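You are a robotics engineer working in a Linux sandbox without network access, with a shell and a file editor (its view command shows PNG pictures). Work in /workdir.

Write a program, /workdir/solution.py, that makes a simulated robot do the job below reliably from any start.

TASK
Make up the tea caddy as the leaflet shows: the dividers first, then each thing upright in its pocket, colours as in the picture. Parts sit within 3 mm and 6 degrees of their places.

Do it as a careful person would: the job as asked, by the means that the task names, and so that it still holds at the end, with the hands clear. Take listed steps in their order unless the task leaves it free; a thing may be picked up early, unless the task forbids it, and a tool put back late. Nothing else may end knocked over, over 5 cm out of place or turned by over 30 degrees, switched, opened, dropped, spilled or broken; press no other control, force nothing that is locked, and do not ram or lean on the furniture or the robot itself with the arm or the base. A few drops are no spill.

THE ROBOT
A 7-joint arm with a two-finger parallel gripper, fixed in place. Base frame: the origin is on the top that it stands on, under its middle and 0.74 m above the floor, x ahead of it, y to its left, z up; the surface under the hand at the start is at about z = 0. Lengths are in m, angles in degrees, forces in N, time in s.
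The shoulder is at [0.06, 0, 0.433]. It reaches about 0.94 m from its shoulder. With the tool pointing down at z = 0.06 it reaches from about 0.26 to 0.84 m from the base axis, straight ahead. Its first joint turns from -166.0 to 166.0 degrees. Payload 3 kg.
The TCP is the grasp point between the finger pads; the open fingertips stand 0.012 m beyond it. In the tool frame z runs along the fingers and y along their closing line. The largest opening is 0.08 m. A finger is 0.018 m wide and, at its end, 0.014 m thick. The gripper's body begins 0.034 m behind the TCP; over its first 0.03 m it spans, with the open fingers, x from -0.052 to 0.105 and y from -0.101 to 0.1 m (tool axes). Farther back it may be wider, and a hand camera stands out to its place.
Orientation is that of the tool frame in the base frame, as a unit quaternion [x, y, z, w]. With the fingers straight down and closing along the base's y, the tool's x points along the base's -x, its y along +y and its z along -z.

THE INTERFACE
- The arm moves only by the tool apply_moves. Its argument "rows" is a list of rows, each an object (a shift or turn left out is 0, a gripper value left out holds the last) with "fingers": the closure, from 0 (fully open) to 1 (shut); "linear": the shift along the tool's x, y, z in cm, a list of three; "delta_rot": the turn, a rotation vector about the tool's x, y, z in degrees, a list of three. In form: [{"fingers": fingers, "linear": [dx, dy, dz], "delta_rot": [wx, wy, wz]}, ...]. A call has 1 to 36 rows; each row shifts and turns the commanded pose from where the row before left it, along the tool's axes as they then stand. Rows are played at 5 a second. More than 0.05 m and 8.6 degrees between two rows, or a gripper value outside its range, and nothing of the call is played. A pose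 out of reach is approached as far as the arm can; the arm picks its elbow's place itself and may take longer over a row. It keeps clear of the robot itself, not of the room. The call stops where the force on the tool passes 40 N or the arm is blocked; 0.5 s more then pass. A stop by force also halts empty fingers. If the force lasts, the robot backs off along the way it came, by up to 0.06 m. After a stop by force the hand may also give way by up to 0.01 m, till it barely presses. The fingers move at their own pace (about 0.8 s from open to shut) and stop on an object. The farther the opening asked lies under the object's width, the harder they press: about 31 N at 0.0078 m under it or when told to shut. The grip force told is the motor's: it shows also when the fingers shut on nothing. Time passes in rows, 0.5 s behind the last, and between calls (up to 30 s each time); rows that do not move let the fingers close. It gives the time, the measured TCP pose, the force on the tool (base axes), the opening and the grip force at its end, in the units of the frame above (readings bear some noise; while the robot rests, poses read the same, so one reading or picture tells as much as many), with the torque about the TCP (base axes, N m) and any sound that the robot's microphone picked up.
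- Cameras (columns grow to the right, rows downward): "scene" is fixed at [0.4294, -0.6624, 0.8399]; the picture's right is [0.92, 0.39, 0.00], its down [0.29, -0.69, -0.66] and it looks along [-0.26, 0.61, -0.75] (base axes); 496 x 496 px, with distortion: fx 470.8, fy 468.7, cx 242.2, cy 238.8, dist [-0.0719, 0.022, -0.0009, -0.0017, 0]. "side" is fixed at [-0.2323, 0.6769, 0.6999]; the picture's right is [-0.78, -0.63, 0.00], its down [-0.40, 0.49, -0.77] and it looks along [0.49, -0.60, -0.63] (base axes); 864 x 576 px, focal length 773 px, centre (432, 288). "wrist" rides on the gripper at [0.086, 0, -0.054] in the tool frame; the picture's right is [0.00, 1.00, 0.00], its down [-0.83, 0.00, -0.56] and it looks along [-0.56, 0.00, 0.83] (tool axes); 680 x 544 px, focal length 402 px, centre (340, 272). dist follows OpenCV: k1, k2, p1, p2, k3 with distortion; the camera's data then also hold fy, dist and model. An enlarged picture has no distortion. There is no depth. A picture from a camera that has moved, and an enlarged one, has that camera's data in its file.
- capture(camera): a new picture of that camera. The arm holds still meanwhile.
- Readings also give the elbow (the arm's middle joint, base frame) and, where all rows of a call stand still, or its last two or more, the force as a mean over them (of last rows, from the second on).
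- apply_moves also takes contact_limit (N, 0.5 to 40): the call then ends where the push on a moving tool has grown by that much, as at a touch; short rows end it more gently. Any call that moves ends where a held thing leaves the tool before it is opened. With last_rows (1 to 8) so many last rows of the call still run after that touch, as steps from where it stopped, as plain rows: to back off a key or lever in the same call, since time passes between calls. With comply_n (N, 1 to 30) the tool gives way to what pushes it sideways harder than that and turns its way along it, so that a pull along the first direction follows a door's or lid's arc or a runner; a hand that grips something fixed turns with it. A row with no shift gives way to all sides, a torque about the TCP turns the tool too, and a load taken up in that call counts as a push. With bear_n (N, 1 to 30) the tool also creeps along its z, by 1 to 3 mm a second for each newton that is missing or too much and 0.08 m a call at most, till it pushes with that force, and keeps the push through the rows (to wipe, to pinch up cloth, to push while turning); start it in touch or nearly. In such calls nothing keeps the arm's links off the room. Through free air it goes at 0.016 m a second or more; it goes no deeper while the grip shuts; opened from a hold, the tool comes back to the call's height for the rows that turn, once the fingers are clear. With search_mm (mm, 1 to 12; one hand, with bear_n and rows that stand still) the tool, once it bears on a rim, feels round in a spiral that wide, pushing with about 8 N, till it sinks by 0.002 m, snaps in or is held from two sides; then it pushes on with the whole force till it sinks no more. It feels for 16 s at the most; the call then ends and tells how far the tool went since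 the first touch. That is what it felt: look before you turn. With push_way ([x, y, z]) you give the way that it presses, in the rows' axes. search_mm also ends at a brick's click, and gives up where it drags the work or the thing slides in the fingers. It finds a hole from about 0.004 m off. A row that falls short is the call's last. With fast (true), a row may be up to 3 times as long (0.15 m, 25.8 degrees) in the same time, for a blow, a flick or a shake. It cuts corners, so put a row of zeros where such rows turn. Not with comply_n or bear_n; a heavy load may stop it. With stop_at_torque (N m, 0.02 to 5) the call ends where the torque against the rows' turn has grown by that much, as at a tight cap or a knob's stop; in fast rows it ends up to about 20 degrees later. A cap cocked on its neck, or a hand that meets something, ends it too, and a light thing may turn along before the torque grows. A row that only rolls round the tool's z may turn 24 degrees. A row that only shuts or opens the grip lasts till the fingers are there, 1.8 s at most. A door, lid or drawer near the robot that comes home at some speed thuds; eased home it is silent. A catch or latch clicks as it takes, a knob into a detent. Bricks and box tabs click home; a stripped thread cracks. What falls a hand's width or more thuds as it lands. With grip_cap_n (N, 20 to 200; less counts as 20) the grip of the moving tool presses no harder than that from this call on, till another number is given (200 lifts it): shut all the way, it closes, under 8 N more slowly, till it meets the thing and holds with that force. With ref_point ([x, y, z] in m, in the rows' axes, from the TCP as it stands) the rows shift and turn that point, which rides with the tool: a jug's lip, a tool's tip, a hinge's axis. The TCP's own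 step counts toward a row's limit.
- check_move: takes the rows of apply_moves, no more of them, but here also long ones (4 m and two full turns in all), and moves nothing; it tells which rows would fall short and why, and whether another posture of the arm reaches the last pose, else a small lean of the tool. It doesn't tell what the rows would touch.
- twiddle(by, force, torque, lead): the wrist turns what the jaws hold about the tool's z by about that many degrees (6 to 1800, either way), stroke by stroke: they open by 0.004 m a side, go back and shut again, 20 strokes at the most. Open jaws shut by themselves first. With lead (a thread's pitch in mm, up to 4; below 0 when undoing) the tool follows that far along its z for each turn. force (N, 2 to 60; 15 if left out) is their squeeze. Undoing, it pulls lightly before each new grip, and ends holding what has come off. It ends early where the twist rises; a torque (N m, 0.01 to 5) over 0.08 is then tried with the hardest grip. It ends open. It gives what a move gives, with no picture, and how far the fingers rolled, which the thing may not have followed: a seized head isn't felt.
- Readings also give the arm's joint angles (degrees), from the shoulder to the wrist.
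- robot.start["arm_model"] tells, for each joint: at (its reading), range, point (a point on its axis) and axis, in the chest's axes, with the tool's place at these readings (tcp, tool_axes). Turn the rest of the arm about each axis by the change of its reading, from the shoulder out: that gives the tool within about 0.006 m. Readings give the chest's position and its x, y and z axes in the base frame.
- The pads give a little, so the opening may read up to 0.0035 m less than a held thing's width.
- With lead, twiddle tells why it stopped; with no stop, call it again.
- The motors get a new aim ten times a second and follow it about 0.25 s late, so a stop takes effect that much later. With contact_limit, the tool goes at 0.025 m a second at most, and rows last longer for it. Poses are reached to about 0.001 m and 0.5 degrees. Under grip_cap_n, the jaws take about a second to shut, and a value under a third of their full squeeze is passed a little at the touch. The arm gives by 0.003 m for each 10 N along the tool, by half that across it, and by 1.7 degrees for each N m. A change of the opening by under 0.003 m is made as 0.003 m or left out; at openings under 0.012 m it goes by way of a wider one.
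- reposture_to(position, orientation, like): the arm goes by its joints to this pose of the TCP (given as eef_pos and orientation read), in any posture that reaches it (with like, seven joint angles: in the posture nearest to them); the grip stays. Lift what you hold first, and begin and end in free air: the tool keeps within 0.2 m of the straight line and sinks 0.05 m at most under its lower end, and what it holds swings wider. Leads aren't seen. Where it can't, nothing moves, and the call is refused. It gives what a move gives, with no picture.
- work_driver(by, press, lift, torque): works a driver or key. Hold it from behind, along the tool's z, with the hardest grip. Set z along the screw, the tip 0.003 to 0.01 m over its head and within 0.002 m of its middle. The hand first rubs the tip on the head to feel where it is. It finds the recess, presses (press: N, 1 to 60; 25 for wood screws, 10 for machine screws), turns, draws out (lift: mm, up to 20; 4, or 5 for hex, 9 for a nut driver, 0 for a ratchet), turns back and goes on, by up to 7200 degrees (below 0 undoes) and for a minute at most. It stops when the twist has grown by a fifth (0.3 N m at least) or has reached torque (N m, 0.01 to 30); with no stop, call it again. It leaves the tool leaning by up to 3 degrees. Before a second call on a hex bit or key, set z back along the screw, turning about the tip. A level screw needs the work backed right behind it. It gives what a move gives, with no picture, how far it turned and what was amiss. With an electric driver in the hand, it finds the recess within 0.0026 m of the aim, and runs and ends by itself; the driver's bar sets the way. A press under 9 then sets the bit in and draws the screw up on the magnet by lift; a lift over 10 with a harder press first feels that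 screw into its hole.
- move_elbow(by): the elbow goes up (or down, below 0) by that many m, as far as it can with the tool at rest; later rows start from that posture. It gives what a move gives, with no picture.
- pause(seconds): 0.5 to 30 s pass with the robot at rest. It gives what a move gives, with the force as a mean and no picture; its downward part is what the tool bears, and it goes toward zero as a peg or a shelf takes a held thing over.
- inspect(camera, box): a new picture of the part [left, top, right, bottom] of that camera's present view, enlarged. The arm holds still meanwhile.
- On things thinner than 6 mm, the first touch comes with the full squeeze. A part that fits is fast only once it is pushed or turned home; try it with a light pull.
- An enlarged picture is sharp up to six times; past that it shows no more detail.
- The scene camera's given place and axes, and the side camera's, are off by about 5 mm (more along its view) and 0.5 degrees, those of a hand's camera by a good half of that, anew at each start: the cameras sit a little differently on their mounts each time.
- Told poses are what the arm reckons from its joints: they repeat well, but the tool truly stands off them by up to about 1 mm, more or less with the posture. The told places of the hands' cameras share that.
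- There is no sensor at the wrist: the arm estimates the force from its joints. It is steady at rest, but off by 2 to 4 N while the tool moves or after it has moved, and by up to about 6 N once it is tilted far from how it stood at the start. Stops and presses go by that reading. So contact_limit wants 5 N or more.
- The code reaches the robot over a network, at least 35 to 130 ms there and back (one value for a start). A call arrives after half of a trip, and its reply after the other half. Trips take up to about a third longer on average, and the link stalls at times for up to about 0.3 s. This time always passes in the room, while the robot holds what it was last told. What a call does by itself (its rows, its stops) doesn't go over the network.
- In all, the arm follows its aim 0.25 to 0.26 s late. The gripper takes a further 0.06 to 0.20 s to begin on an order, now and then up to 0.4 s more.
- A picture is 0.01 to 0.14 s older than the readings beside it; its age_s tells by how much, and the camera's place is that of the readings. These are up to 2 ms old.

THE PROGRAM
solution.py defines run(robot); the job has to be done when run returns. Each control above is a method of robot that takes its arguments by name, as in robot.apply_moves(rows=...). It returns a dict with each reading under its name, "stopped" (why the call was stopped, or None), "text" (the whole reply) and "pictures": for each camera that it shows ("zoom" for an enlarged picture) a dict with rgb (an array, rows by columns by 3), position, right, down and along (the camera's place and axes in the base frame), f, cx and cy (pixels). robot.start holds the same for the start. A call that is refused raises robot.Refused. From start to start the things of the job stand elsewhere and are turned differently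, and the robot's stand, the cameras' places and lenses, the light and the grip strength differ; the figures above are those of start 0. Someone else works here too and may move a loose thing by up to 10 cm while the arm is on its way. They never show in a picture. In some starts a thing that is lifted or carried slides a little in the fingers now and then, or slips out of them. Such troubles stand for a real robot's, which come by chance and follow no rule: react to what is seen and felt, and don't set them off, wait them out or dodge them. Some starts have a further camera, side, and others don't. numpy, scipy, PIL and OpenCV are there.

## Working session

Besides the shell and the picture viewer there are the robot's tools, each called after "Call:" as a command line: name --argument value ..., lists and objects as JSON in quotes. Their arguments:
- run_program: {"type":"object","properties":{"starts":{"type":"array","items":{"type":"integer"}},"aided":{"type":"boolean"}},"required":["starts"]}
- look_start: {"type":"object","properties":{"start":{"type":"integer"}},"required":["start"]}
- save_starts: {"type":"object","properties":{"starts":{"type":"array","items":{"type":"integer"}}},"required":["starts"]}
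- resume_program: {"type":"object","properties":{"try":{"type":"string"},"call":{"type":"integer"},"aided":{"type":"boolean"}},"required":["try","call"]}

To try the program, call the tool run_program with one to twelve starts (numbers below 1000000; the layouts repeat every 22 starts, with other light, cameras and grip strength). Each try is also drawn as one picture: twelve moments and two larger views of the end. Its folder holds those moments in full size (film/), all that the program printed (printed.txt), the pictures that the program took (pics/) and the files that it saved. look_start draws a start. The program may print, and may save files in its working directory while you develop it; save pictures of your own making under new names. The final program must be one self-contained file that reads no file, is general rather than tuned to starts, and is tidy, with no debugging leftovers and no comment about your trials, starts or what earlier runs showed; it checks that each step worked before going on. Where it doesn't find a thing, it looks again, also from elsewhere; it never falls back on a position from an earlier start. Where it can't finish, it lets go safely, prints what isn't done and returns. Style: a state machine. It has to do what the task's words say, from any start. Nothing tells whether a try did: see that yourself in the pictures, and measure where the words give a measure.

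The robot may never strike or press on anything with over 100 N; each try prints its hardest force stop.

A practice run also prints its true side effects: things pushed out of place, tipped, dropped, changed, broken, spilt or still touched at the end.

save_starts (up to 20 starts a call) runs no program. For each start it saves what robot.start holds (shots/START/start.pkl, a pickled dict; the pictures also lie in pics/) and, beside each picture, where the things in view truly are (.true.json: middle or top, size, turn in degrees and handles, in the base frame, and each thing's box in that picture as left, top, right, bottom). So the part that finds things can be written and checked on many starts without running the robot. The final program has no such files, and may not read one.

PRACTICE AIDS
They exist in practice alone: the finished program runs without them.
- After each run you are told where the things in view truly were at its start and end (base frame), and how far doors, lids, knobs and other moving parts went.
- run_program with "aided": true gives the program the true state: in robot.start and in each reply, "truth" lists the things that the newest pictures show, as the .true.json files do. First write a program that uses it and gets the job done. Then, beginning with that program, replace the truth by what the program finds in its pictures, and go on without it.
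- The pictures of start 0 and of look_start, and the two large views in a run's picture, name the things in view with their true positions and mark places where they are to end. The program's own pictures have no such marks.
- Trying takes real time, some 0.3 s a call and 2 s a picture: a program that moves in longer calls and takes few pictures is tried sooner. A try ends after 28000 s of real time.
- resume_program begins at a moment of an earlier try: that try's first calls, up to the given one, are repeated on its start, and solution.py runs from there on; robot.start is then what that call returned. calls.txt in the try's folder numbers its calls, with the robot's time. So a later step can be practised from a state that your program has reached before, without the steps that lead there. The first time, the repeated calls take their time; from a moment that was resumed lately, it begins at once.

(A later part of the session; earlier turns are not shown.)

View /workdir/v/sc0.png

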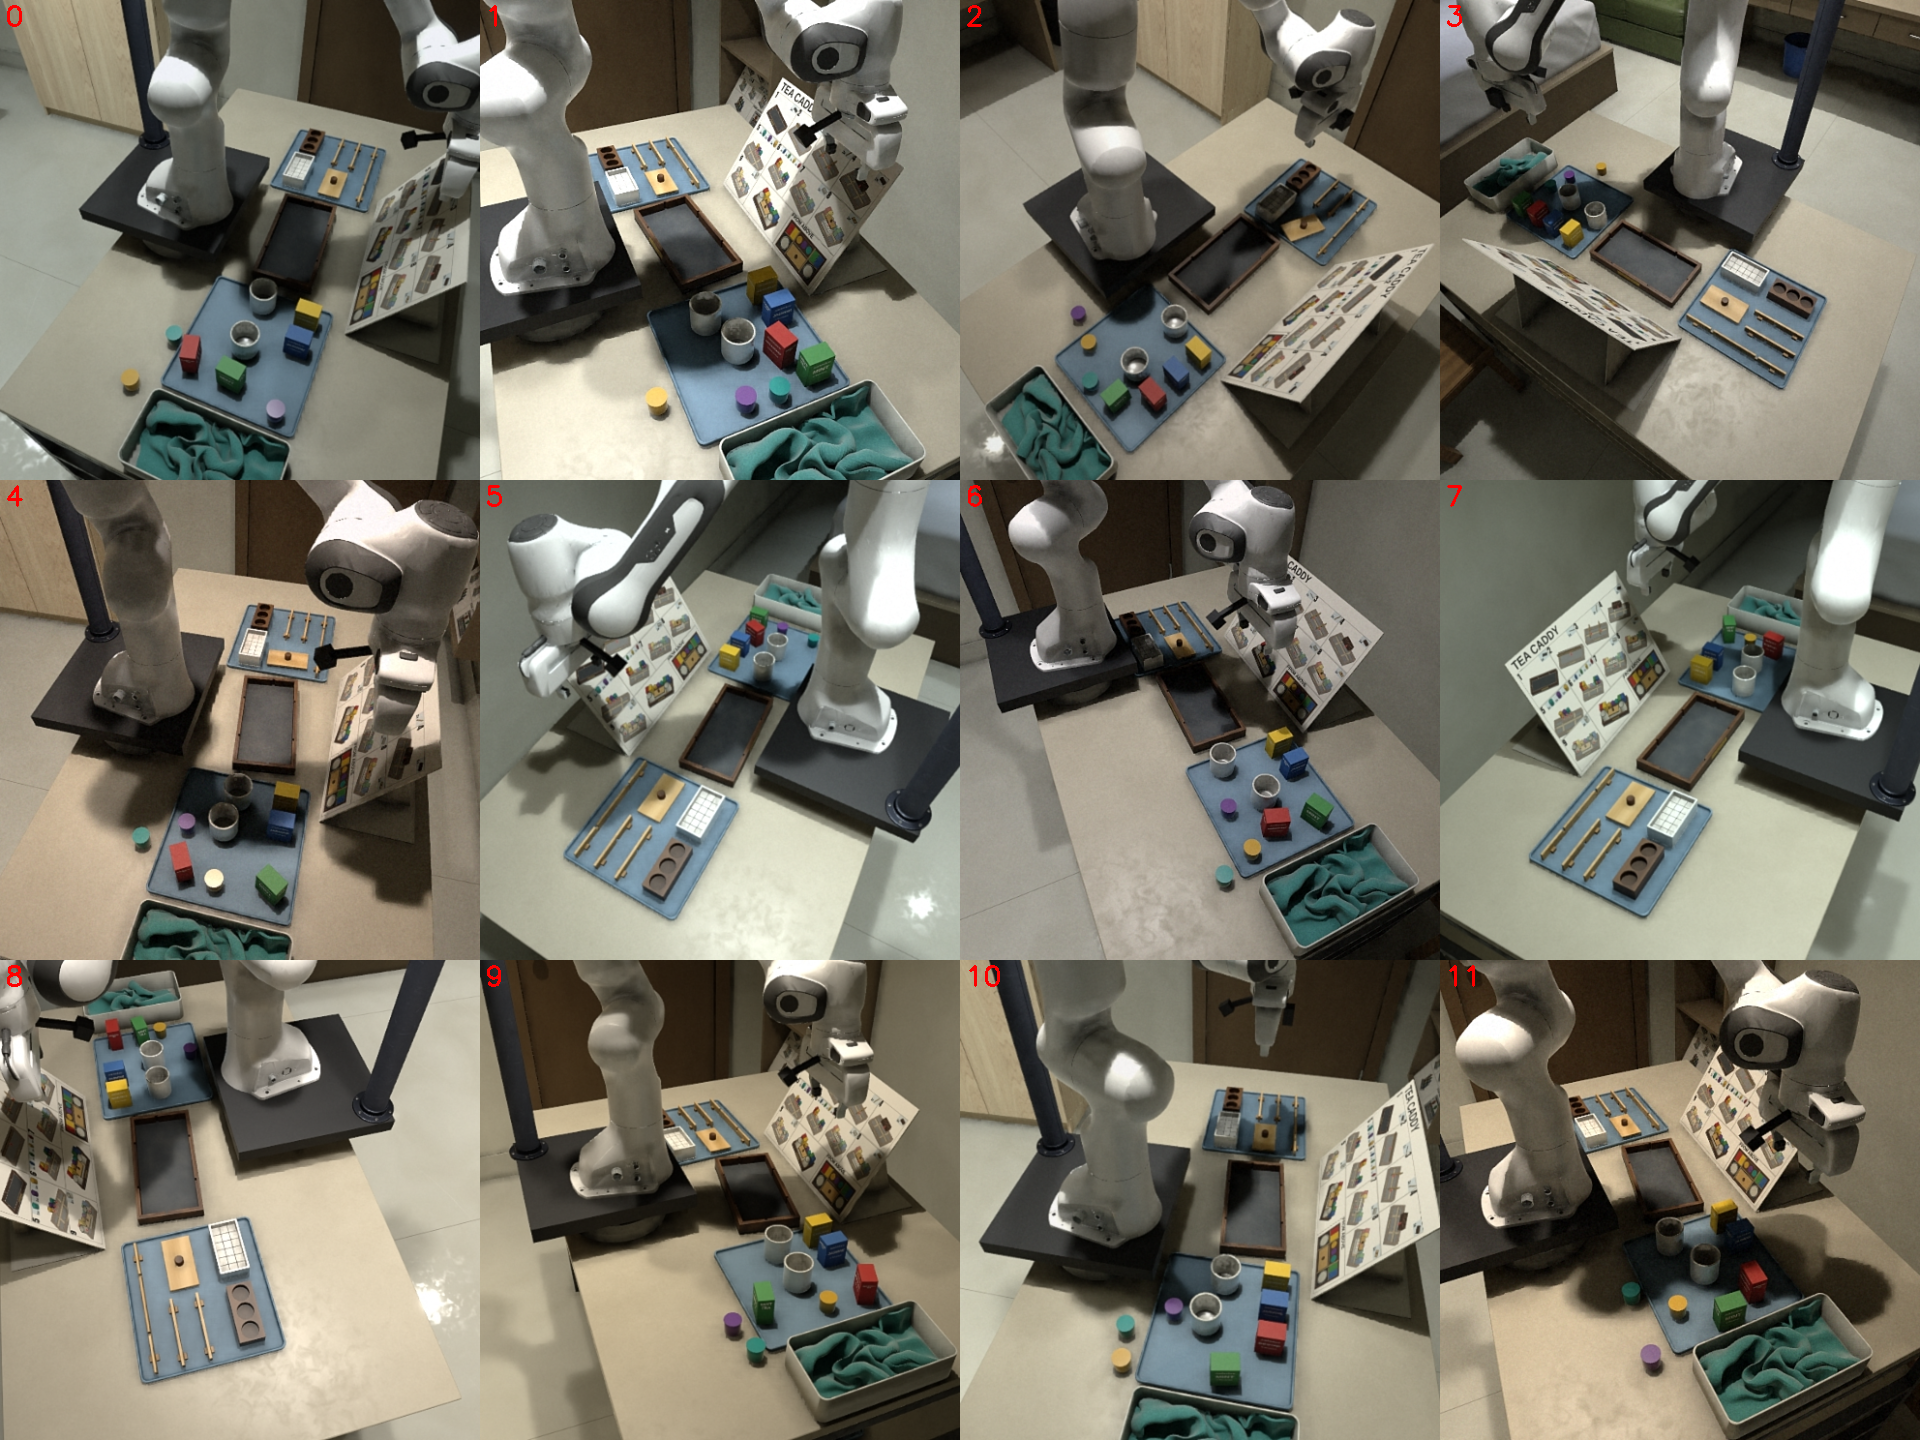

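View /workdir/v/sd0.png

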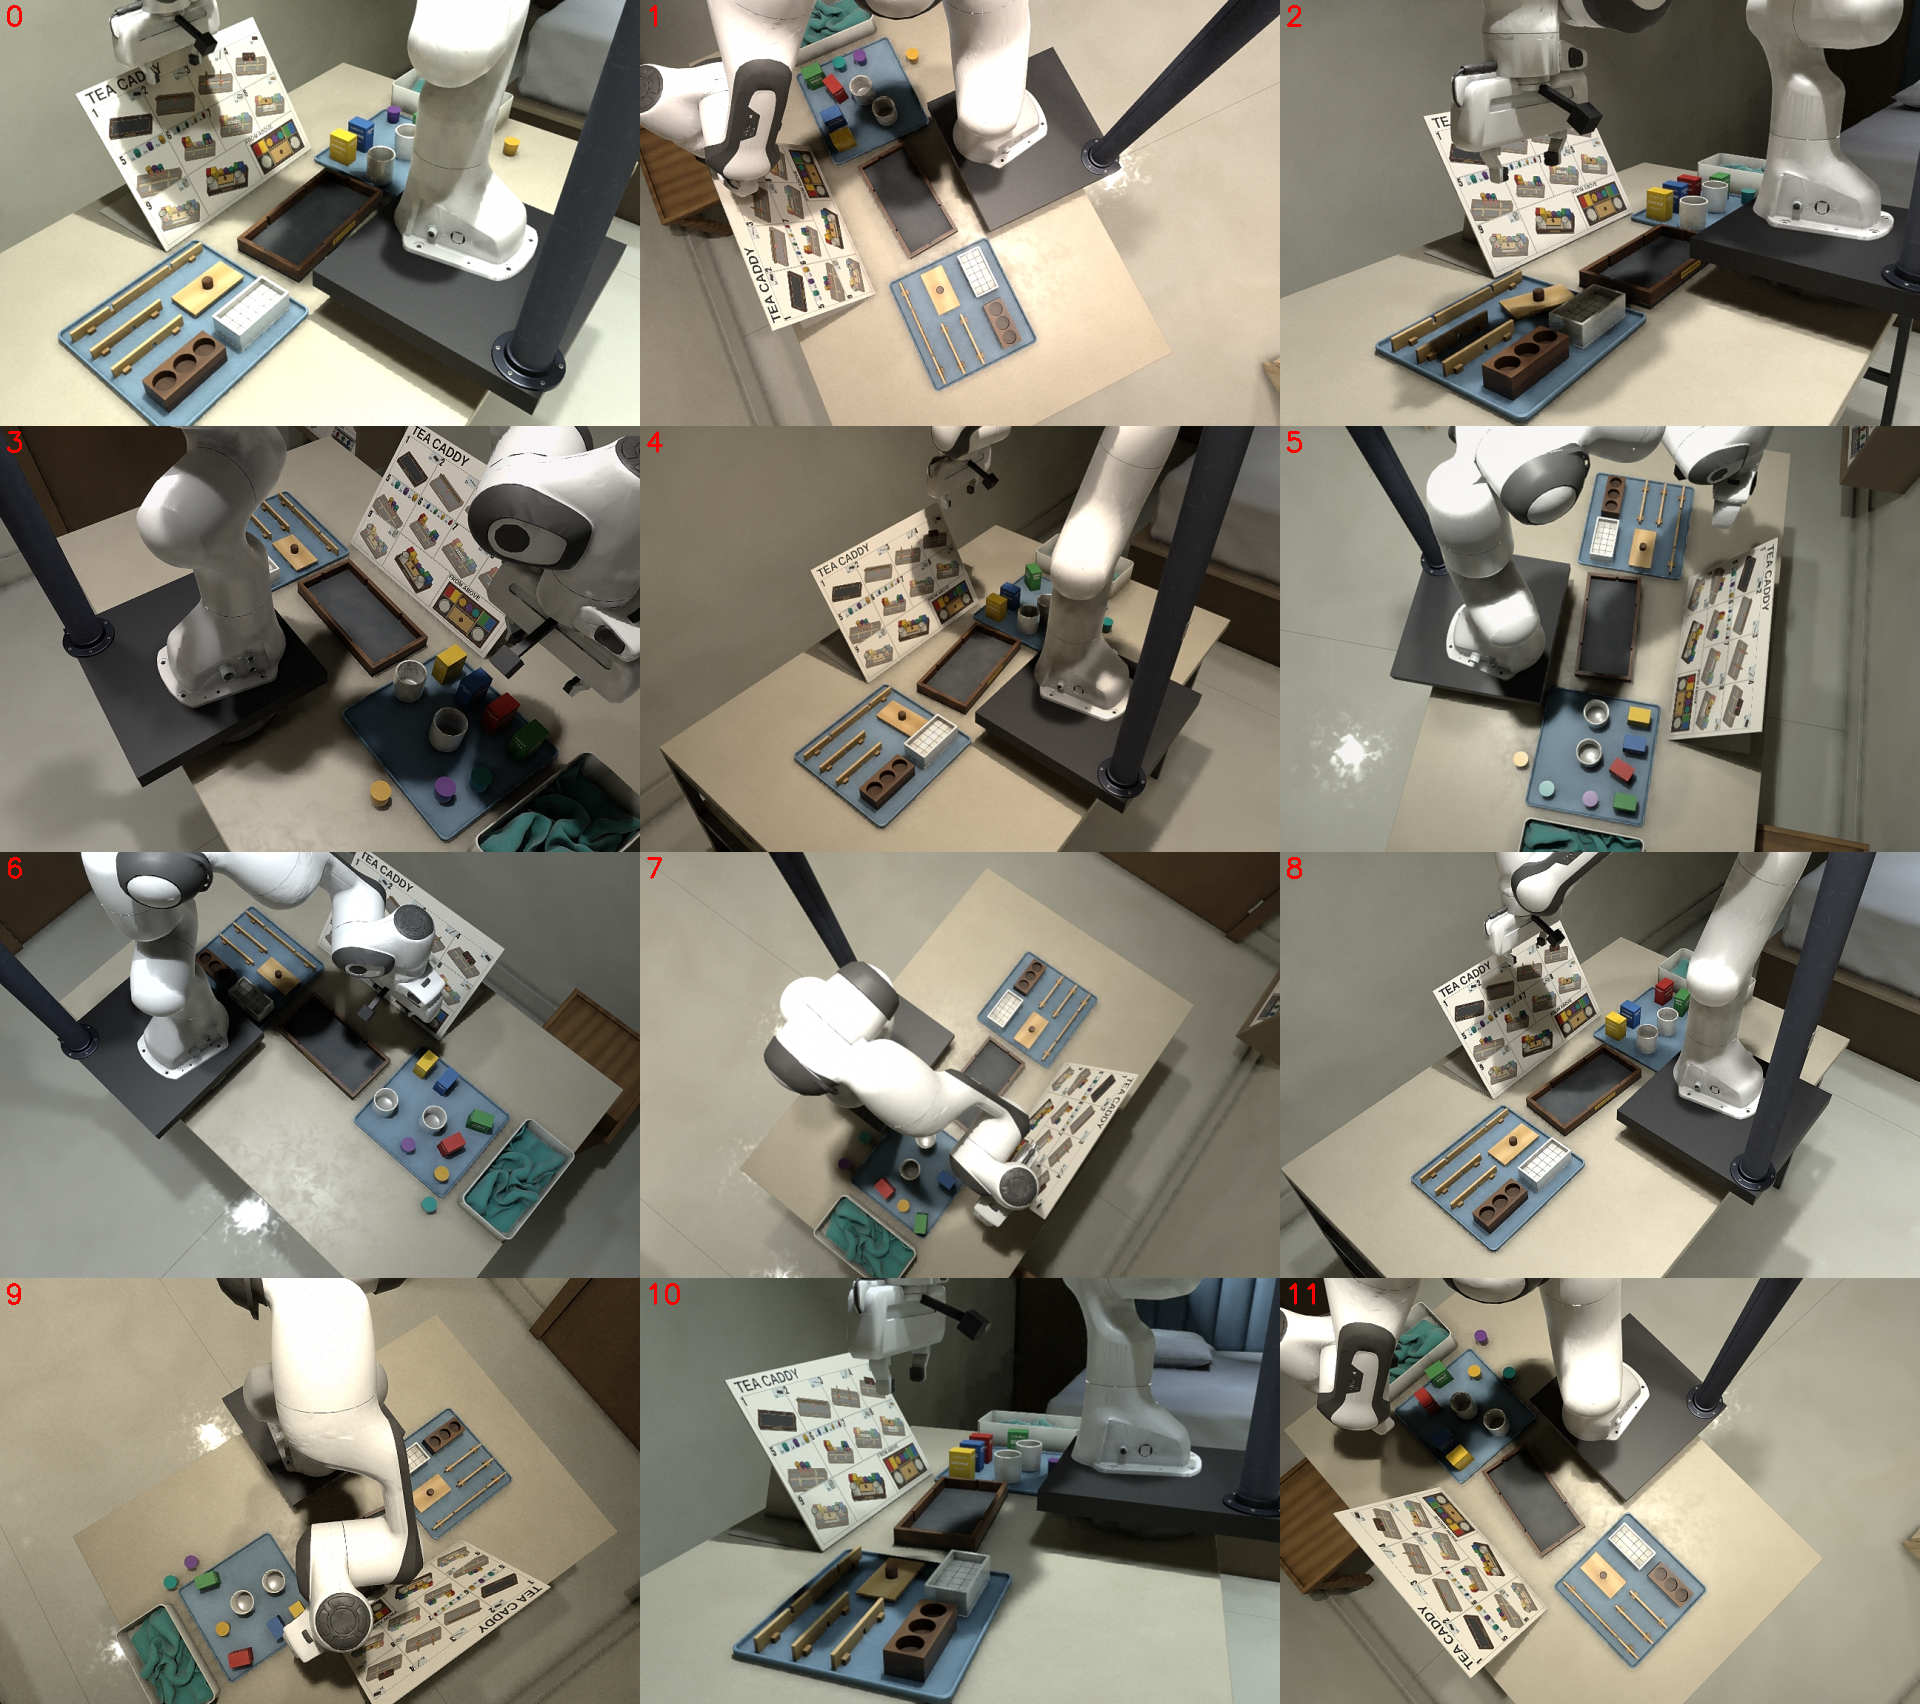

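```bash
cd /workdir; cat > summ2.py <<'E'
import pickle,json,glob,os,numpy as np,cv2
for s in sorted(int(x) for x in os.listdir('shots')):
    th={}
    for f in glob.glob(f'shots/{s}/pics/*.true.json'):
        for t in json.load(open(f))['things']:
            th[(t['name'],tuple(t['centre']))]=t
    ab={'breakfast tea carton':'R','camomile tea carton':'Y','jasmine tea carton':'B','mint tea carton':'G','gold coffee pod':'g','purple coffee pod':'p','teal coffee pod':'t','long divider':'L','short divider':'S','pod block':'blk','sugar pot':'pot','sugar pot lid':'lid','tea caddy':'CAD','tea cup':'cup'}
    print(s,' '.join(f"{ab.get(k[0],k[0])}({int(round(t['centre'][0]*1000))},{int(round(t['centre'][1]*1000))}"+(f",{int(t['yaw'])}" if ab.get(k[0]) not in('g','p','t','cup') else '')+(f" T{t['tilt']}" if t['tilt'] else '')+")" for k,t in sorted(th.items(),key=lambda kv:list(ab).index(kv[0][0]) if kv[0][0] in ab else 99)))
E
python3 summ2.py; grep -v ==== summ.txt | sed 's/\[[^]]*\]//' | awk -F']' '{print $1}' | sort | uniq -c
```

```text
0 R(188,-327,-164) Y(370,-159,-90) B(370,-223,-90) G(276,-336,84) g(102,-414) p(375,-364) t(134,-297) L(390,355,-90) S(340,420,-90) S(290,420,-90) blk(210,417,-90) pot(210,285,-90) lid(310,285,-90) CAD(282,48,-87) cup(269,-150) cup(273,-260)
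1 R(335,-295,14) Y(370,-159,-90) B(370,-223,-90) G(370,-351,-90) g(114,-304) p(242,-357) t(298,-363) L(390,355,-90) S(340,420,-90) S(290,420,-90) blk(210,417,-90) pot(210,285,-90) lid(310,285,-90) CAD(288,46,-85) cup(245,-183) cup(273,-260)
2 R(370,-187,-90) Y(370,-59,-90) B(370,-123,-90) G(321,-244,0) g(186,-216) p(110,-192) t(257,-264) L(386,471,-87) S(333,533,-87) S(283,531,-87) blk(203,524,-87) pot(210,392,-87) lid(310,388,-111 T1) CAD(241,161,-88) cup(282,-47) cup(298,-173)
3 R(370,-337,-90) Y(370,-209,-90) B(370,-273,-90) G(370,-401,-90) g(113,-329) p(202,-383) t(262,-403) L(390,305,-90) S(340,370,-90) S(290,370,-90) blk(210,367,-90) pot(210,235,-90) lid(310,235,-90) CAD(319,0,89) cup(284,-197) cup(273,-310)
4 R(206,-336,31) Y(370,-159,-90) B(370,-223,-90) G(373,-340,-123) g(271,-351) p(190,-255) t(113,-303) L(390,355,-90) S(340,420,-90) S(290,420,-90) blk(210,417,-90) pot(210,285,-90) lid(308,273,-177) CAD(295,43,-83) cup(273,-170) cup(261,-241)
5 R(352,-235,67) Y(370,-109,-90) B(370,-173,-90) G(370,-301,-90) g(123,-250) p(294,-307) t(195,-303) L(390,405,-90) S(340,470,-90) S(290,470,-90) blk(210,467,-90) pot(210,335,-90) lid(310,335,-90) CAD(262,106,-86) cup(273,-120) cup(273,-210)
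6 R(257,-629,69) Y(370,-459,-90) B(370,-523,-90) G(347,-644,22) g(190,-655) p(190,-555) t(118,-678) L(390,55,-90) S(340,120,-90) S(290,120,-90) blk(210,117,-90) pot(210,-15,-90) lid(310,-15,-90) CAD(261,-252,-92) cup(229,-449) cup(273,-560)
7 R(248,-244,-98) Y(370,-59,-90) B(370,-123,-90) G(385,-257,31) g(317,-251) p(110,-262) t(111,-169) L(390,455,-90) S(340,520,-90) S(290,520,-90) blk(210,517,-90) pot(210,385,-90) lid(310,385,-90) CAD(284,155,-92) cup(255,-66) cup(273,-160)
8 R(358,-266,179) Y(370,-59,-90) B(370,-123,-90) G(290,-258,10) g(239,-266) p(177,-171) L(390,455,-90) S(340,520,-90) S(290,520,-90) blk(210,517,-90) pot(210,385,-90) lid(310,385,-90) CAD(298,151,-94) cup(273,-70) cup(273,-160) tea caddy leaflet(550,108,-89)
9 R(380,-434,159) Y(370,-259,-90) B(370,-323,-90) G(178,-409,-14) g(298,-438) p(112,-423) t(127,-492) L(381,274,-87) S(327,336,-87) S(277,333,-87) blk(198,326,-87) pot(205,194,-87) lid(305,200,-87) CAD(315,-56,81) cup(273,-270) cup(273,-360)
10 R(370,-187,-90) Y(370,-59,-90) B(370,-123,-90) G(300,-257,-79) g(123,-268) p(190,-155) t(111,-204) L(388,472,-88) S(337,536,-88) S(287,535,-88) blk(207,530,-88) pot(210,398,-88) lid(310,400,-88) CAD(308,143,95) cup(273,-70) cup(251,-162)
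11 R(334,-334,176) Y(370,-159,-90) B(370,-223,-90) G(264,-372,85) g(190,-318) p(110,-387) t(125,-253) L(384,379,-88) S(332,442,-88) S(282,440,-88) blk(202,435,-88) pot(206,303,-88) lid(306,306,-88) CAD(305,45,-98) cup(241,-166) cup(273,-260)
12 R(381,-191,-160) Y(370,-59,-90) B(370,-123,-90) G(207,-269,-81) g(123,-258) p(290,-265) t(213,-192) L(390,455,-90) S(340,520,-90) S(290,520,-90) blk(210,517,-90) pot(210,385,-90) lid(310,385,-90) CAD(303,165,-90) cup(273,-70) cup(273,-160)
13 R(116,-262,-70) Y(370,-59,-90) B(370,-123,-90) G(355,-206,-98) g(190,-255) p(278,-226) t(190,-205) L(390,455,-90) S(340,520,-90) S(290,520,-90) blk(210,517,-90) pot(210,385,-90) lid(310,385,-90) CAD(319,156,-86) cup(244,-51) cup(273,-160)
14 R(129,-394,-135) Y(220,-303,-135) B(175,-349,-135) G(74,-442,-162) g(35,-389) p(-43,-208) t(-2,-272) L(598,46,-135) S(608,127,-135) S(573,163,-135) blk(514,217,-135) pot(421,124,-135) lid(492,35,-123 T1) CAD(280,-73,-130) cup(144,-243) cup(93,-327)
15 R(370,-337,-90) Y(370,-209,-90) B(370,-273,-90) G(370,-401,-90) g(112,-412) p(242,-396) t(113,-321) L(390,305,-90) S(340,370,-90) S(290,370,-90) blk(210,367,-90) pot(210,235,-90) lid(310,235,-90) CAD(295,-5,-86) cup(240,-221) cup(273,-310)
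16 R(370,-387,-90) Y(370,-259,-90) B(370,-323,-90) G(265,-452,178) g(112,-355) p(190,-355) t(334,-456) L(390,255,-90) S(340,320,-90) S(290,320,-90) blk(210,317,-90) pot(210,185,-90) lid(310,185,-90) CAD(281,-55,-83) cup(273,-270) cup(262,-360)
17 R(364,-406,114) Y(370,-259,-90) B(370,-323,-90) G(120,-392,137) g(384,-468) p(306,-468) t(114,-471) L(390,255,-90) S(340,320,-90) S(290,320,-90) blk(210,317,-90) pot(210,185,-90) lid(310,185,-90) CAD(272,-53,-79) cup(269,-258) cup(273,-360)
18 R(370,-287,-90) Y(370,-159,-90) B(370,-223,-90) G(343,-355,39) g(245,-373) p(207,-315) t(177,-376) L(390,355,-90) S(340,420,-90) S(290,420,-90) blk(210,417,-90) pot(210,285,-90) lid(310,285,-90) CAD(295,50,-91) cup(239,-166) cup(296,-264)
19 R(239,-264,-166) Y(370,-59,-90) B(370,-123,-90) G(362,-238,-33) g(178,-241) p(112,-231) t(300,-232) L(386,465,-87) S(333,528,-87) S(283,525,-87) blk(203,519,-87) pot(209,387,-87) lid(309,391,-87) CAD(252,144,-86) cup(238,-58) cup(273,-160)
20 R(276,-263,-110) Y(370,-59,-90) B(370,-123,-90) G(370,-251,-90) g(369,-195) p(209,-194) t(115,-216) L(389,451,-90) S(340,516,-90) S(290,517,-90) blk(210,514,-90) pot(209,382,-90) lid(309,381,-90) CAD(267,145,-95) cup(273,-70) cup(273,-160)
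21 R(129,-394,-135) Y(220,-303,-135) B(175,-349,-135) G(84,-439,-135) g(36,-380) p(-4,-288) t(-51,-220) L(598,46,-135) S(608,127,-135) S(573,163,-135) blk(514,217,-135) pot(421,124,-135) lid(491,53,-135) CAD(308,-85,45) cup(157,-235) cup(86,-329)
22 R(188,-327,-164) Y(370,-159,-90) B(370,-223,-90) G(276,-336,84) g(102,-414) p(375,-364) t(134,-297) L(390,355,-90) S(340,420,-90) S(290,420,-90) blk(210,417,-90) pot(210,285,-90) lid(310,285,-90) CAD(282,48,-87) cup(269,-150) cup(273,-260)
23 R(335,-295,14) Y(370,-159,-90) B(370,-223,-90) G(370,-351,-90) g(114,-304) p(242,-357) t(298,-363) L(390,355,-90) S(340,420,-90) S(290,420,-90) blk(210,417,-90) pot(210,285,-90) lid(310,285,-90) CAD(288,46,-85) cup(245,-183) cup(273,-260)
24 R(370,-187,-90) Y(370,-59,-90) B(370,-123,-90) G(321,-244,0) g(186,-216) p(110,-192) t(257,-264) L(386,471,-87) S(333,533,-87) S(283,531,-87) blk(204,524,-87) pot(210,392,-87) lid(310,388,-111 T1) CAD(241,161,-88) cup(282,-47) cup(298,-173)
25 R(370,-337,-90) Y(370,-209,-90) B(370,-273,-90) G(370,-401,-90) g(113,-329) p(202,-383) t(262,-403) L(390,305,-90) S(340,370,-90) S(290,370,-90) blk(210,367,-90) pot(210,235,-90) lid(310,235,-90) CAD(319,0,89) cup(284,-197) cup(273,-310)
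44 R(188,-327,-164) Y(370,-159,-90) B(370,-223,-90) G(276,-336,84) g(102,-414) p(375,-364) t(134,-297) L(390,355,-90) S(340,420,-90) S(290,420,-90) blk(210,417,-90) pot(210,285,-90) lid(310,285,-90) CAD(282,48,-87) cup(269,-150) cup(273,-260)
45 R(335,-295,14) Y(370,-159,-90) B(370,-223,-90) G(370,-351,-90) g(114,-304) p(242,-357) t(298,-363) L(390,355,-90) S(340,420,-90) S(290,420,-90) blk(210,417,-90) pot(210,285,-90) lid(310,285,-90) CAD(288,46,-85) cup(245,-183) cup(273,-260)
     28     breakfast tea carton  [0.031, 0.048, 0.064
     28     camomile tea carton  [0.031, 0.048, 0.064
     28     gold coffee pod  [0.034, 0.034, 0.032
     28     jasmine tea carton  [0.031, 0.048, 0.064
     28     long divider  [0.257, 0.005, 0.022
     28     mint tea carton  [0.031, 0.048, 0.064
     28     pod block  [0.109, 0.048, 0.034
     28     purple coffee pod  [0.034, 0.034, 0.032
     56     short divider  [0.126, 0.005, 0.022
     28     sugar pot  [0.108, 0.058, 0.04
     28     sugar pot lid  [0.108, 0.058, 0.028
     28     tea caddy  [0.268, 0.137, 0.032
      1     tea caddy leaflet  [0.42, 0.193, 0.265
     56     tea cup  [0.057, 0.056, 0.062
     27     teal coffee pod  [0.034, 0.034, 0.032
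```

```bash
cd /workdir; cat > solution.py <<'E'
import numpy as np, pickle
def run(robot):
    s=robot.start
    import cv2
    print(list(s.keys()))
    print([a for a in dir(robot) if not a.startswith('_')])
    for i,box in enumerate([[100,20,420,340],[100,100,260,240],[230,20,390,160],[140,180,300,330],[270,130,430,270],[300,230,530,390],[80,320,300,530],[170,340,420,570],[420,130,600,260]]):
        r=robot.inspect(camera='side',box=box)
        print(r['text'])
        print({k:(v if k!='rgb' else v.shape) for k,v in r['pictures']['zoom'].items()})
    r=robot.inspect(camera='wrist',box=[0,0,170,136])
    print({k:(v if k!='rgb' else v.shape) for k,v in r['pictures']['zoom'].items()})
    r=robot.apply_moves(rows=[{'linear':[4,0,-2]}]*5)
    print(r['text']); print(r.keys(), r['pictures'].keys())
    r=robot.capture(camera='wrist')
    print(r['text']); print(r.keys(), r['pictures'].keys())
    r=robot.check_move(rows=[{'linear':[20,0,20]},{'linear':[0,0,5]}])
    print(r)
E
```

```text
(no output)
```

Call:
run_program --starts '[0]' --aided true

```text
start 0: the program ran to its end; ended at 3 s after 13 calls; force stops 0; side effects: none; picture: runs/003_start0/film.png
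truly, at the start (base frame, m): tea caddy middle [0.282, 0.048, 0.016], turned -87.0 degrees; long divider middle [0.39, 0.355, 0.015], turned -90.0 degrees; sugar pot lid middle [0.31, 0.285, 0.018], turned -90.0 degrees; short divider middle [0.34, 0.42, 0.015], turned -90.0 degrees; short divider middle [0.29, 0.42, 0.015], turned -90.0 degrees; purple coffee pod middle [0.375, -0.364, 0.02], turned 89.0 degrees; gold coffee pod middle [0.102, -0.414, 0.016], turned -68.0 degrees; teal coffee pod middle [0.134, -0.297, 0.016], turned -96.0 degrees; sugar pot middle [0.21, 0.285, 0.024], turned -90.0 degrees; pod block middle [0.21, 0.417, 0.021], turned -90.0 degrees; tea cup middle [0.269, -0.15, 0.035], turned -18.0 degrees; tea cup middle [0.273, -0.26, 0.035], turned -90.0 degrees; mint tea carton middle [0.276, -0.336, 0.036], turned 84.0 degrees; breakfast tea carton middle [0.188, -0.327, 0.036], turned -164.0 degrees; camomile tea carton middle [0.37, -0.159, 0.036], turned -90.0 degrees; jasmine tea carton middle [0.37, -0.223, 0.036], turned -90.0 degrees
truly, at the end (base frame, m): tea caddy middle [0.282, 0.048, 0.016], turned -87.0 degrees; long divider middle [0.39, 0.355, 0.015], turned -90.0 degrees; sugar pot lid middle [0.31, 0.285, 0.018], turned -90.0 degrees; short divider middle [0.34, 0.42, 0.015], turned -90.0 degrees; short divider middle [0.29, 0.42, 0.015], turned -90.0 degrees; purple coffee pod middle [0.375, -0.364, 0.02], turned 89.0 degrees; gold coffee pod middle [0.102, -0.414, 0.016], turned -68.0 degrees; teal coffee pod middle [0.134, -0.297, 0.016], turned -96.0 degrees; sugar pot middle [0.21, 0.285, 0.024], turned -90.0 degrees; pod block middle [0.21, 0.417, 0.021], turned -90.0 degrees; tea cup middle [0.269, -0.15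, 0.035], turned -18.0 degrees; tea cup middle [0.273, -0.26, 0.035], turned -90.0 degrees; mint tea carton middle [0.276, -0.336, 0.036], turned 84.0 degrees; breakfast tea carton middle [0.188, -0.327, 0.036], turned -164.0 degrees; camomile tea carton middle [0.37, -0.159, 0.036], turned -90.0 degrees; jasmine tea carton middle [0.37, -0.223, 0.036], turned -90.0 degrees
rt': "row 1, 2 (row 1: the arm would meet the robot's body; short by 0.203 m and 0.0 degrees; no clear posture reaches the last pose from here)", 'truth': [{'name': 'tea caddy', 'centre': [0.282, 0.048, 0.016], 'size': [0.268, 0.137, 0.032], 'yaw': -87.0, 'tilt': 0, 'foot_top_z': [0.0, 0.032]}, {'name': 'long divider', 'centre': [0.39, 0.355, 0.015], 'size': [0.257, 0.005, 0.022], 'yaw': -90.0, 'tilt': 0, 'foot_top_z': [0.004, 0.026]}, {'name': 'sugar pot lid', 'centre': [0.31, 0.285, 0.018], 'size': [0.108, 0.058, 0.028], 'yaw': -90.0, 'tilt': 0, 'foot_top_z': [0.004, 0.032]}, {'name': 'short divider', 'centre': [0.34, 0.42, 0.015], 'size': [0.126, 0.005, 0.022], 'yaw': -90.0, 'tilt': 0, 'foot_top_z': [0.004, 0.026]}, {'name': 'short divider', 'centre': [0.29, 0.42, 0.015], 'size': [0.126, 0.005, 0.022], 'yaw': -90.0, 'tilt': 0, 'foot_top_z': [0.004, 0.026]}, {'name': 'purple coffee pod', 'centre': [0.375, -0.364, 0.02], 'size': [0.034, 0.034, 0.032], 'yaw': 89.0, 'tilt': 0, 'foot_top_z': [0.004, 0.037]}, {'name': 'gold coffee pod', 'centre': [0.102, -0.414, 0.016], 'size': [0.034, 0.034, 0.032], 'yaw': -68.0, 'tilt': 0, 'foot_top_z': [0.0, 0.033]}, {'name': 'teal coffee pod', 'centre': [0.134, -0.297, 0.016], 'size': [0.034, 0.034, 0.032], 'yaw': -96.0, 'tilt': 0, 'foot_top_z': [0.0, 0.033]}, {'name': 'sugar pot', 'centre': [0.21, 0.285, 0.024], 'size': [0.108, 0.058, 0.04], 'yaw': -90.0, 'tilt': 0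, 'foot_top_z': [0.004, 0.044]}, {'name': 'pod block', 'centre': [0.21, 0.417, 0.021], 'size': [0.109, 0.048, 0.034], 'yaw': -90.0, 'tilt': 0, 'foot_top_z': [0.004, 0.038]}, {'name': 'tea cup', 'centre': [0.269, -0.15, 0.035], 'size': [0.057, 0.056, 0.062], 'yaw': -18.0, 'tilt': 0, 'foot_top_z': [0.004, 0.066]}, {'name': 'tea cup', 'centre': [0.273, -0.26, 0.035], 'size': [0.057, 0.056, 0.062], 'yaw': -90.0, 'tilt': 0, 'foot_top_z': [0.004, 0.066]}, {'name': 'mint tea carton', 'centre': [0.276, -0.336, 0.036], 'size': [0.031, 0.048, 0.064], 'yaw': 84.0, 'tilt': 0, 'foot_top_z': [0.004, 0.068]}, {'name': 'breakfast tea carton', 'centre': [0.188, -0.327, 0.036], 'size': [0.031, 0.048, 0.064], 'yaw': -164.0, 'tilt': 0, 'foot_top_z': [0.004, 0.068]}, {'name': 'camomile tea carton', 'centre': [0.37, -0.159, 0.036], 'size': [0.031, 0.048, 0.064], 'yaw': -90.0, 'tilt': 0, 'foot_top_z': [0.004, 0.068]}, {'name': 'jasmine tea carton', 'centre': [0.37, -0.223, 0.036], 'size': [0.031, 0.048, 0.064], 'yaw': -90.0, 'tilt': 0, 'foot_top_z': [0.004, 0.068]}], 'pictures': {}}
```

```bash
cd /workdir; ls -R runs/003_start0 | head -60; cut -c1-700 runs/003_start0/printed.txt | awk 'NR<30 || NR>100' | cut -c1-600; cat runs/003_start0/calls.txt | cut -c1-200
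```

```text
runs/003_start0:
calls.txt
film
film.png
pics
printed.txt
solution.py

runs/003_start0/film:
00_0s.png
01_0s.png
02_0s.png
03_0s.png
04_0s.png
05_0s.png
06_3s.png
07_3s.png
08_3s.png
09_3s.png
10_3s.png
11_3s.png

runs/003_start0/pics:
000_scene.json
000_scene.png
000_side.json
000_side.png
000_wrist.json
000_wrist.png
001_zoom.json
001_zoom.png
002_zoom.json
002_zoom.png
003_zoom.json
003_zoom.png
004_zoom.json
004_zoom.png
005_zoom.json
005_zoom.png
006_zoom.json
006_zoom.png
007_zoom.json
007_zoom.png
008_zoom.json
008_zoom.png
009_zoom.json
009_zoom.png
010_zoom.json
010_zoom.png
012_wrist.json
012_wrist.png
['stopped', 'text', 't', 'eef_pos', 'orientation', 'wrist_force', 'moment', 'finger_gap', 'grasp_force', 'joint angles', 'elbow', 'chest position', 'chest axes', 'truth', 'pictures', 'arm_model']
['Refused', 'start']
1.80 times; it has an f, cx and cy of its own
{'position': array([-0.2323,  0.6769,  0.6999]), 'right': array([-0.7781, -0.6281,  0.    ]), 'down': array([-0.3973,  0.4922, -0.7746]), 'along': array([ 0.4865, -0.6027, -0.6325]), 'f': 1391.2, 'cx': 741.6, 'cy': 482.4, 'age_s': 0.051, 'rgb': (576, 864, 3)}
4.11 times; it has an f, cx and cy of its own
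{'position': array([-0.2323,  0.6769,  0.6999]), 'right': array([-0.7781, -0.6281,  0.    ]), 'down': array([-0.3973,  0.4922, -0.7746]), 'along': array([ 0.4865, -0.6027, -0.6325]), 'f': 3179.9, 'cx': 1468.8, 'cy': 773.5, 'age_s': 0.025, 'rgb': (576, 864, 3)}
4.11 times; it has an f, cx and cy of its own
{'position': array([-0.2323,  0.6769,  0.6999]), 'right': array([-0.7781, -0.6281,  0.    ]), 'down': array([-0.3973,  0.4922, -0.7746]), 'along': array([ 0.4865, -0.6027, -0.6325]), 'f': 3179.9, 'cx': 933.9, 'cy': 1102.6, 'age_s': 0.045, 'rgb': (576, 864, 3)}
3.84 times; it has an f, cx and cy of its own
{'position': array([-0.2323,  0.6769,  0.6999]), 'right': array([-0.7781, -0.6281,  0.    ]), 'down': array([-0.3973,  0.4922, -0.7746]), 'along': array([ 0.4865, -0.6027, -0.6325]), 'f': 2967.9, 'cx': 1246.1, 'cy': 414.7, 'age_s': 0.052, 'rgb': (576, 864, 3)}
4.11 times; it has an f, cx and cy of its own
{'position': array([-0.2323,  0.6769,  0.6999]), 'right': array([-0.7781, -0.6281,  0.    ]), 'down': array([-0.3973,  0.4922, -0.7746]), 'along': array([ 0.4865, -0.6027, -0.6325]), 'f': 3179.9, 'cx': 769.4, 'cy': 650.1, 'age_s': 0.026, 'rgb': (576, 864, 3)}
3.60 times; it has an f, cx and cy of its own
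{'position': array([-0.2323,  0.6769,  0.6999]), 'right': array([-0.7781, -0.6281,  0.    ]), 'down': array([-0.3973,  0.4922, -0.7746]), 'along': array([ 0.4865, -0.6027, -0.6325]), 'f': 2782.4, 'cx': 493.2, 'cy': 208.8, 'age_s': 0.023, 'rgb': (576, 864, 3)}
2.74 times; it has an f, cx and cy of its own
{'position': array([-0.2323,  0.6769,  0.6999]), 'right': array([-0.7781, -0.6281,  0.    ]), 'down': array([-0.3973,  0.4922, -0.7746]), 'along': array([ 0.4865, -0.6027, -0.6325]), 'f': 2119.9, 'cx': 1095.8, 'cy': -87.8, 'age_s': 0.053, 'rgb': (576, 864, 3)}
2.50 times; it has an f, cx and cy of its own
{'position': array([-0.2323,  0.6769,  0.6999]), 'right': array([-0.7781, -0.6281,  0.    ]), 'down': array([-0.3973,  0.4922, -0.7746]), 'along': array([ 0.4865, -0.6027, -0.6325]), 'f': 1935.6, 'cx': 775.1, 'cy': -130.2, 'age_s': 0.05, 'rgb': (576, 864, 3)}
4.43 times; it has an f, cx and cy of its own
{'position': array([-0.2323,  0.6769,  0.6999]), 'right': array([-0.7781, -0.6281,  0.    ]), 'down': array([-0.3973,  0.4922, -0.7746]), 'along': array([ 0.4865, -0.6027, -0.6325]), 'f': 3424.5, 'cx': 86.4, 'cy': 700.1, 'age_s': 0.047, 'rgb': (576, 864, 3)}
{'position': array([0.465 , 0.1034, 0.3155]), 'right': array([1.3e-03, 1.0e+00, 6.0e-04]), 'down': array([ 0.827 , -0.0014,  0.5623]), 'along': array([ 5.622e-01, -3.000e-04, -8.270e-01]), 'f': 1609.4, 'cx': 1360.0, 'cy': 1088.0, 'age_s': 0.026, 'rgb': (544, 680, 3)}
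t: 2.9
eef_pos: [0.3495, 0.1023, 0.3603]
orientation: [0.001, 1.0, 0.0, 0.003]
wrist_force: [-0.9, 0.0, -2.6]
moment: [0.08, -0.16, 0.13]
finger_gap: 0.0801
grasp_force: 0.1
joint angles: [15.4, -40.1, 4.5, 166.3, 3.5, 53.5, 16.9]
1 0.1 s inspect
2 0.2 s inspect
3 0.4 s inspect
4 0.5 s inspect
5 0.7 s inspect
6 0.8 s inspect
7 0.9 s inspect
8 1.0 s inspect
9 1.2 s inspect
10 1.3 s inspect
11 2.9 s apply_moves
12 3.1 s capture
13 3.2 s check_move
```

View /workdir/runs/003_start0/pics/001_zoom.png

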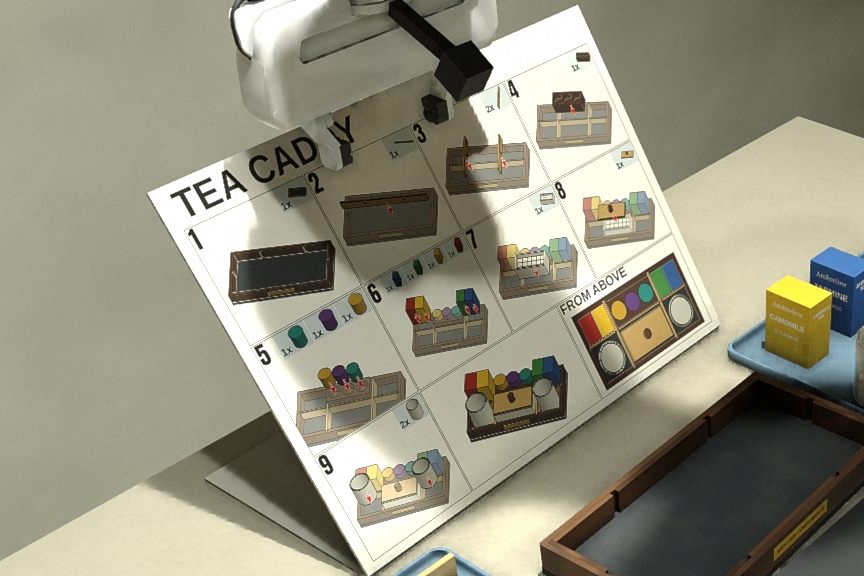

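```bash
cd /workdir; python3 -c "
import cv2,numpy as np
p='runs/003_start0/pics/'
a=[cv2.imread(p+f'{i:03d}_zoom.png') for i in (5,6,7,8)]
cv2.imwrite('v/a.png',np.vstack([np.hstack(a[:2]),np.hstack(a[2:])]))
"; sed -n 28,50p runs/003_start0/printed.txt | cut -c1-400
```

```text
grasp_force: 0.1
joint angles: [15.4, -40.1, 4.5, 166.3, 3.5, 53.5, 16.9]
elbow: [-0.0771, -0.031, 0.728]
joints allow a turn about the tool's z of: [100.0, -280.0]
chest position: [-0.0002, 0.0001, 0.4331]
chest axes: [[1.0, 0.0, 0.0], [0.0, 1.0, 0.0], [0.0, 0.0, 1.0]]
dict_keys(['stopped', 'text', 't', 'eef_pos', 'orientation', 'wrist_force', 'moment', 'finger_gap', 'grasp_force', 'joint angles', 'elbow', "joints allow a turn about the tool's z of", 'chest position', 'chest axes', 'truth', 'pictures']) dict_keys([])
taken
dict_keys(['stopped', 'text', 'taken', 'truth', 'pictures']) dict_keys(['wrist'])
{'stopped': None, 'text': "would fall short: row 1, 2 (row 1: the arm would meet the robot's body; short by 0.203 m and 0.0 degrees; no clear posture reaches the last pose from here)", 'would fall short': "row 1, 2 (row 1: the arm would meet the robot's body; short by 0.203 m and 0.0 degrees; no clear posture reaches the last pose from here)", 'truth': [{'name': 'tea caddy', 'centre': [0.282, 0.04
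```

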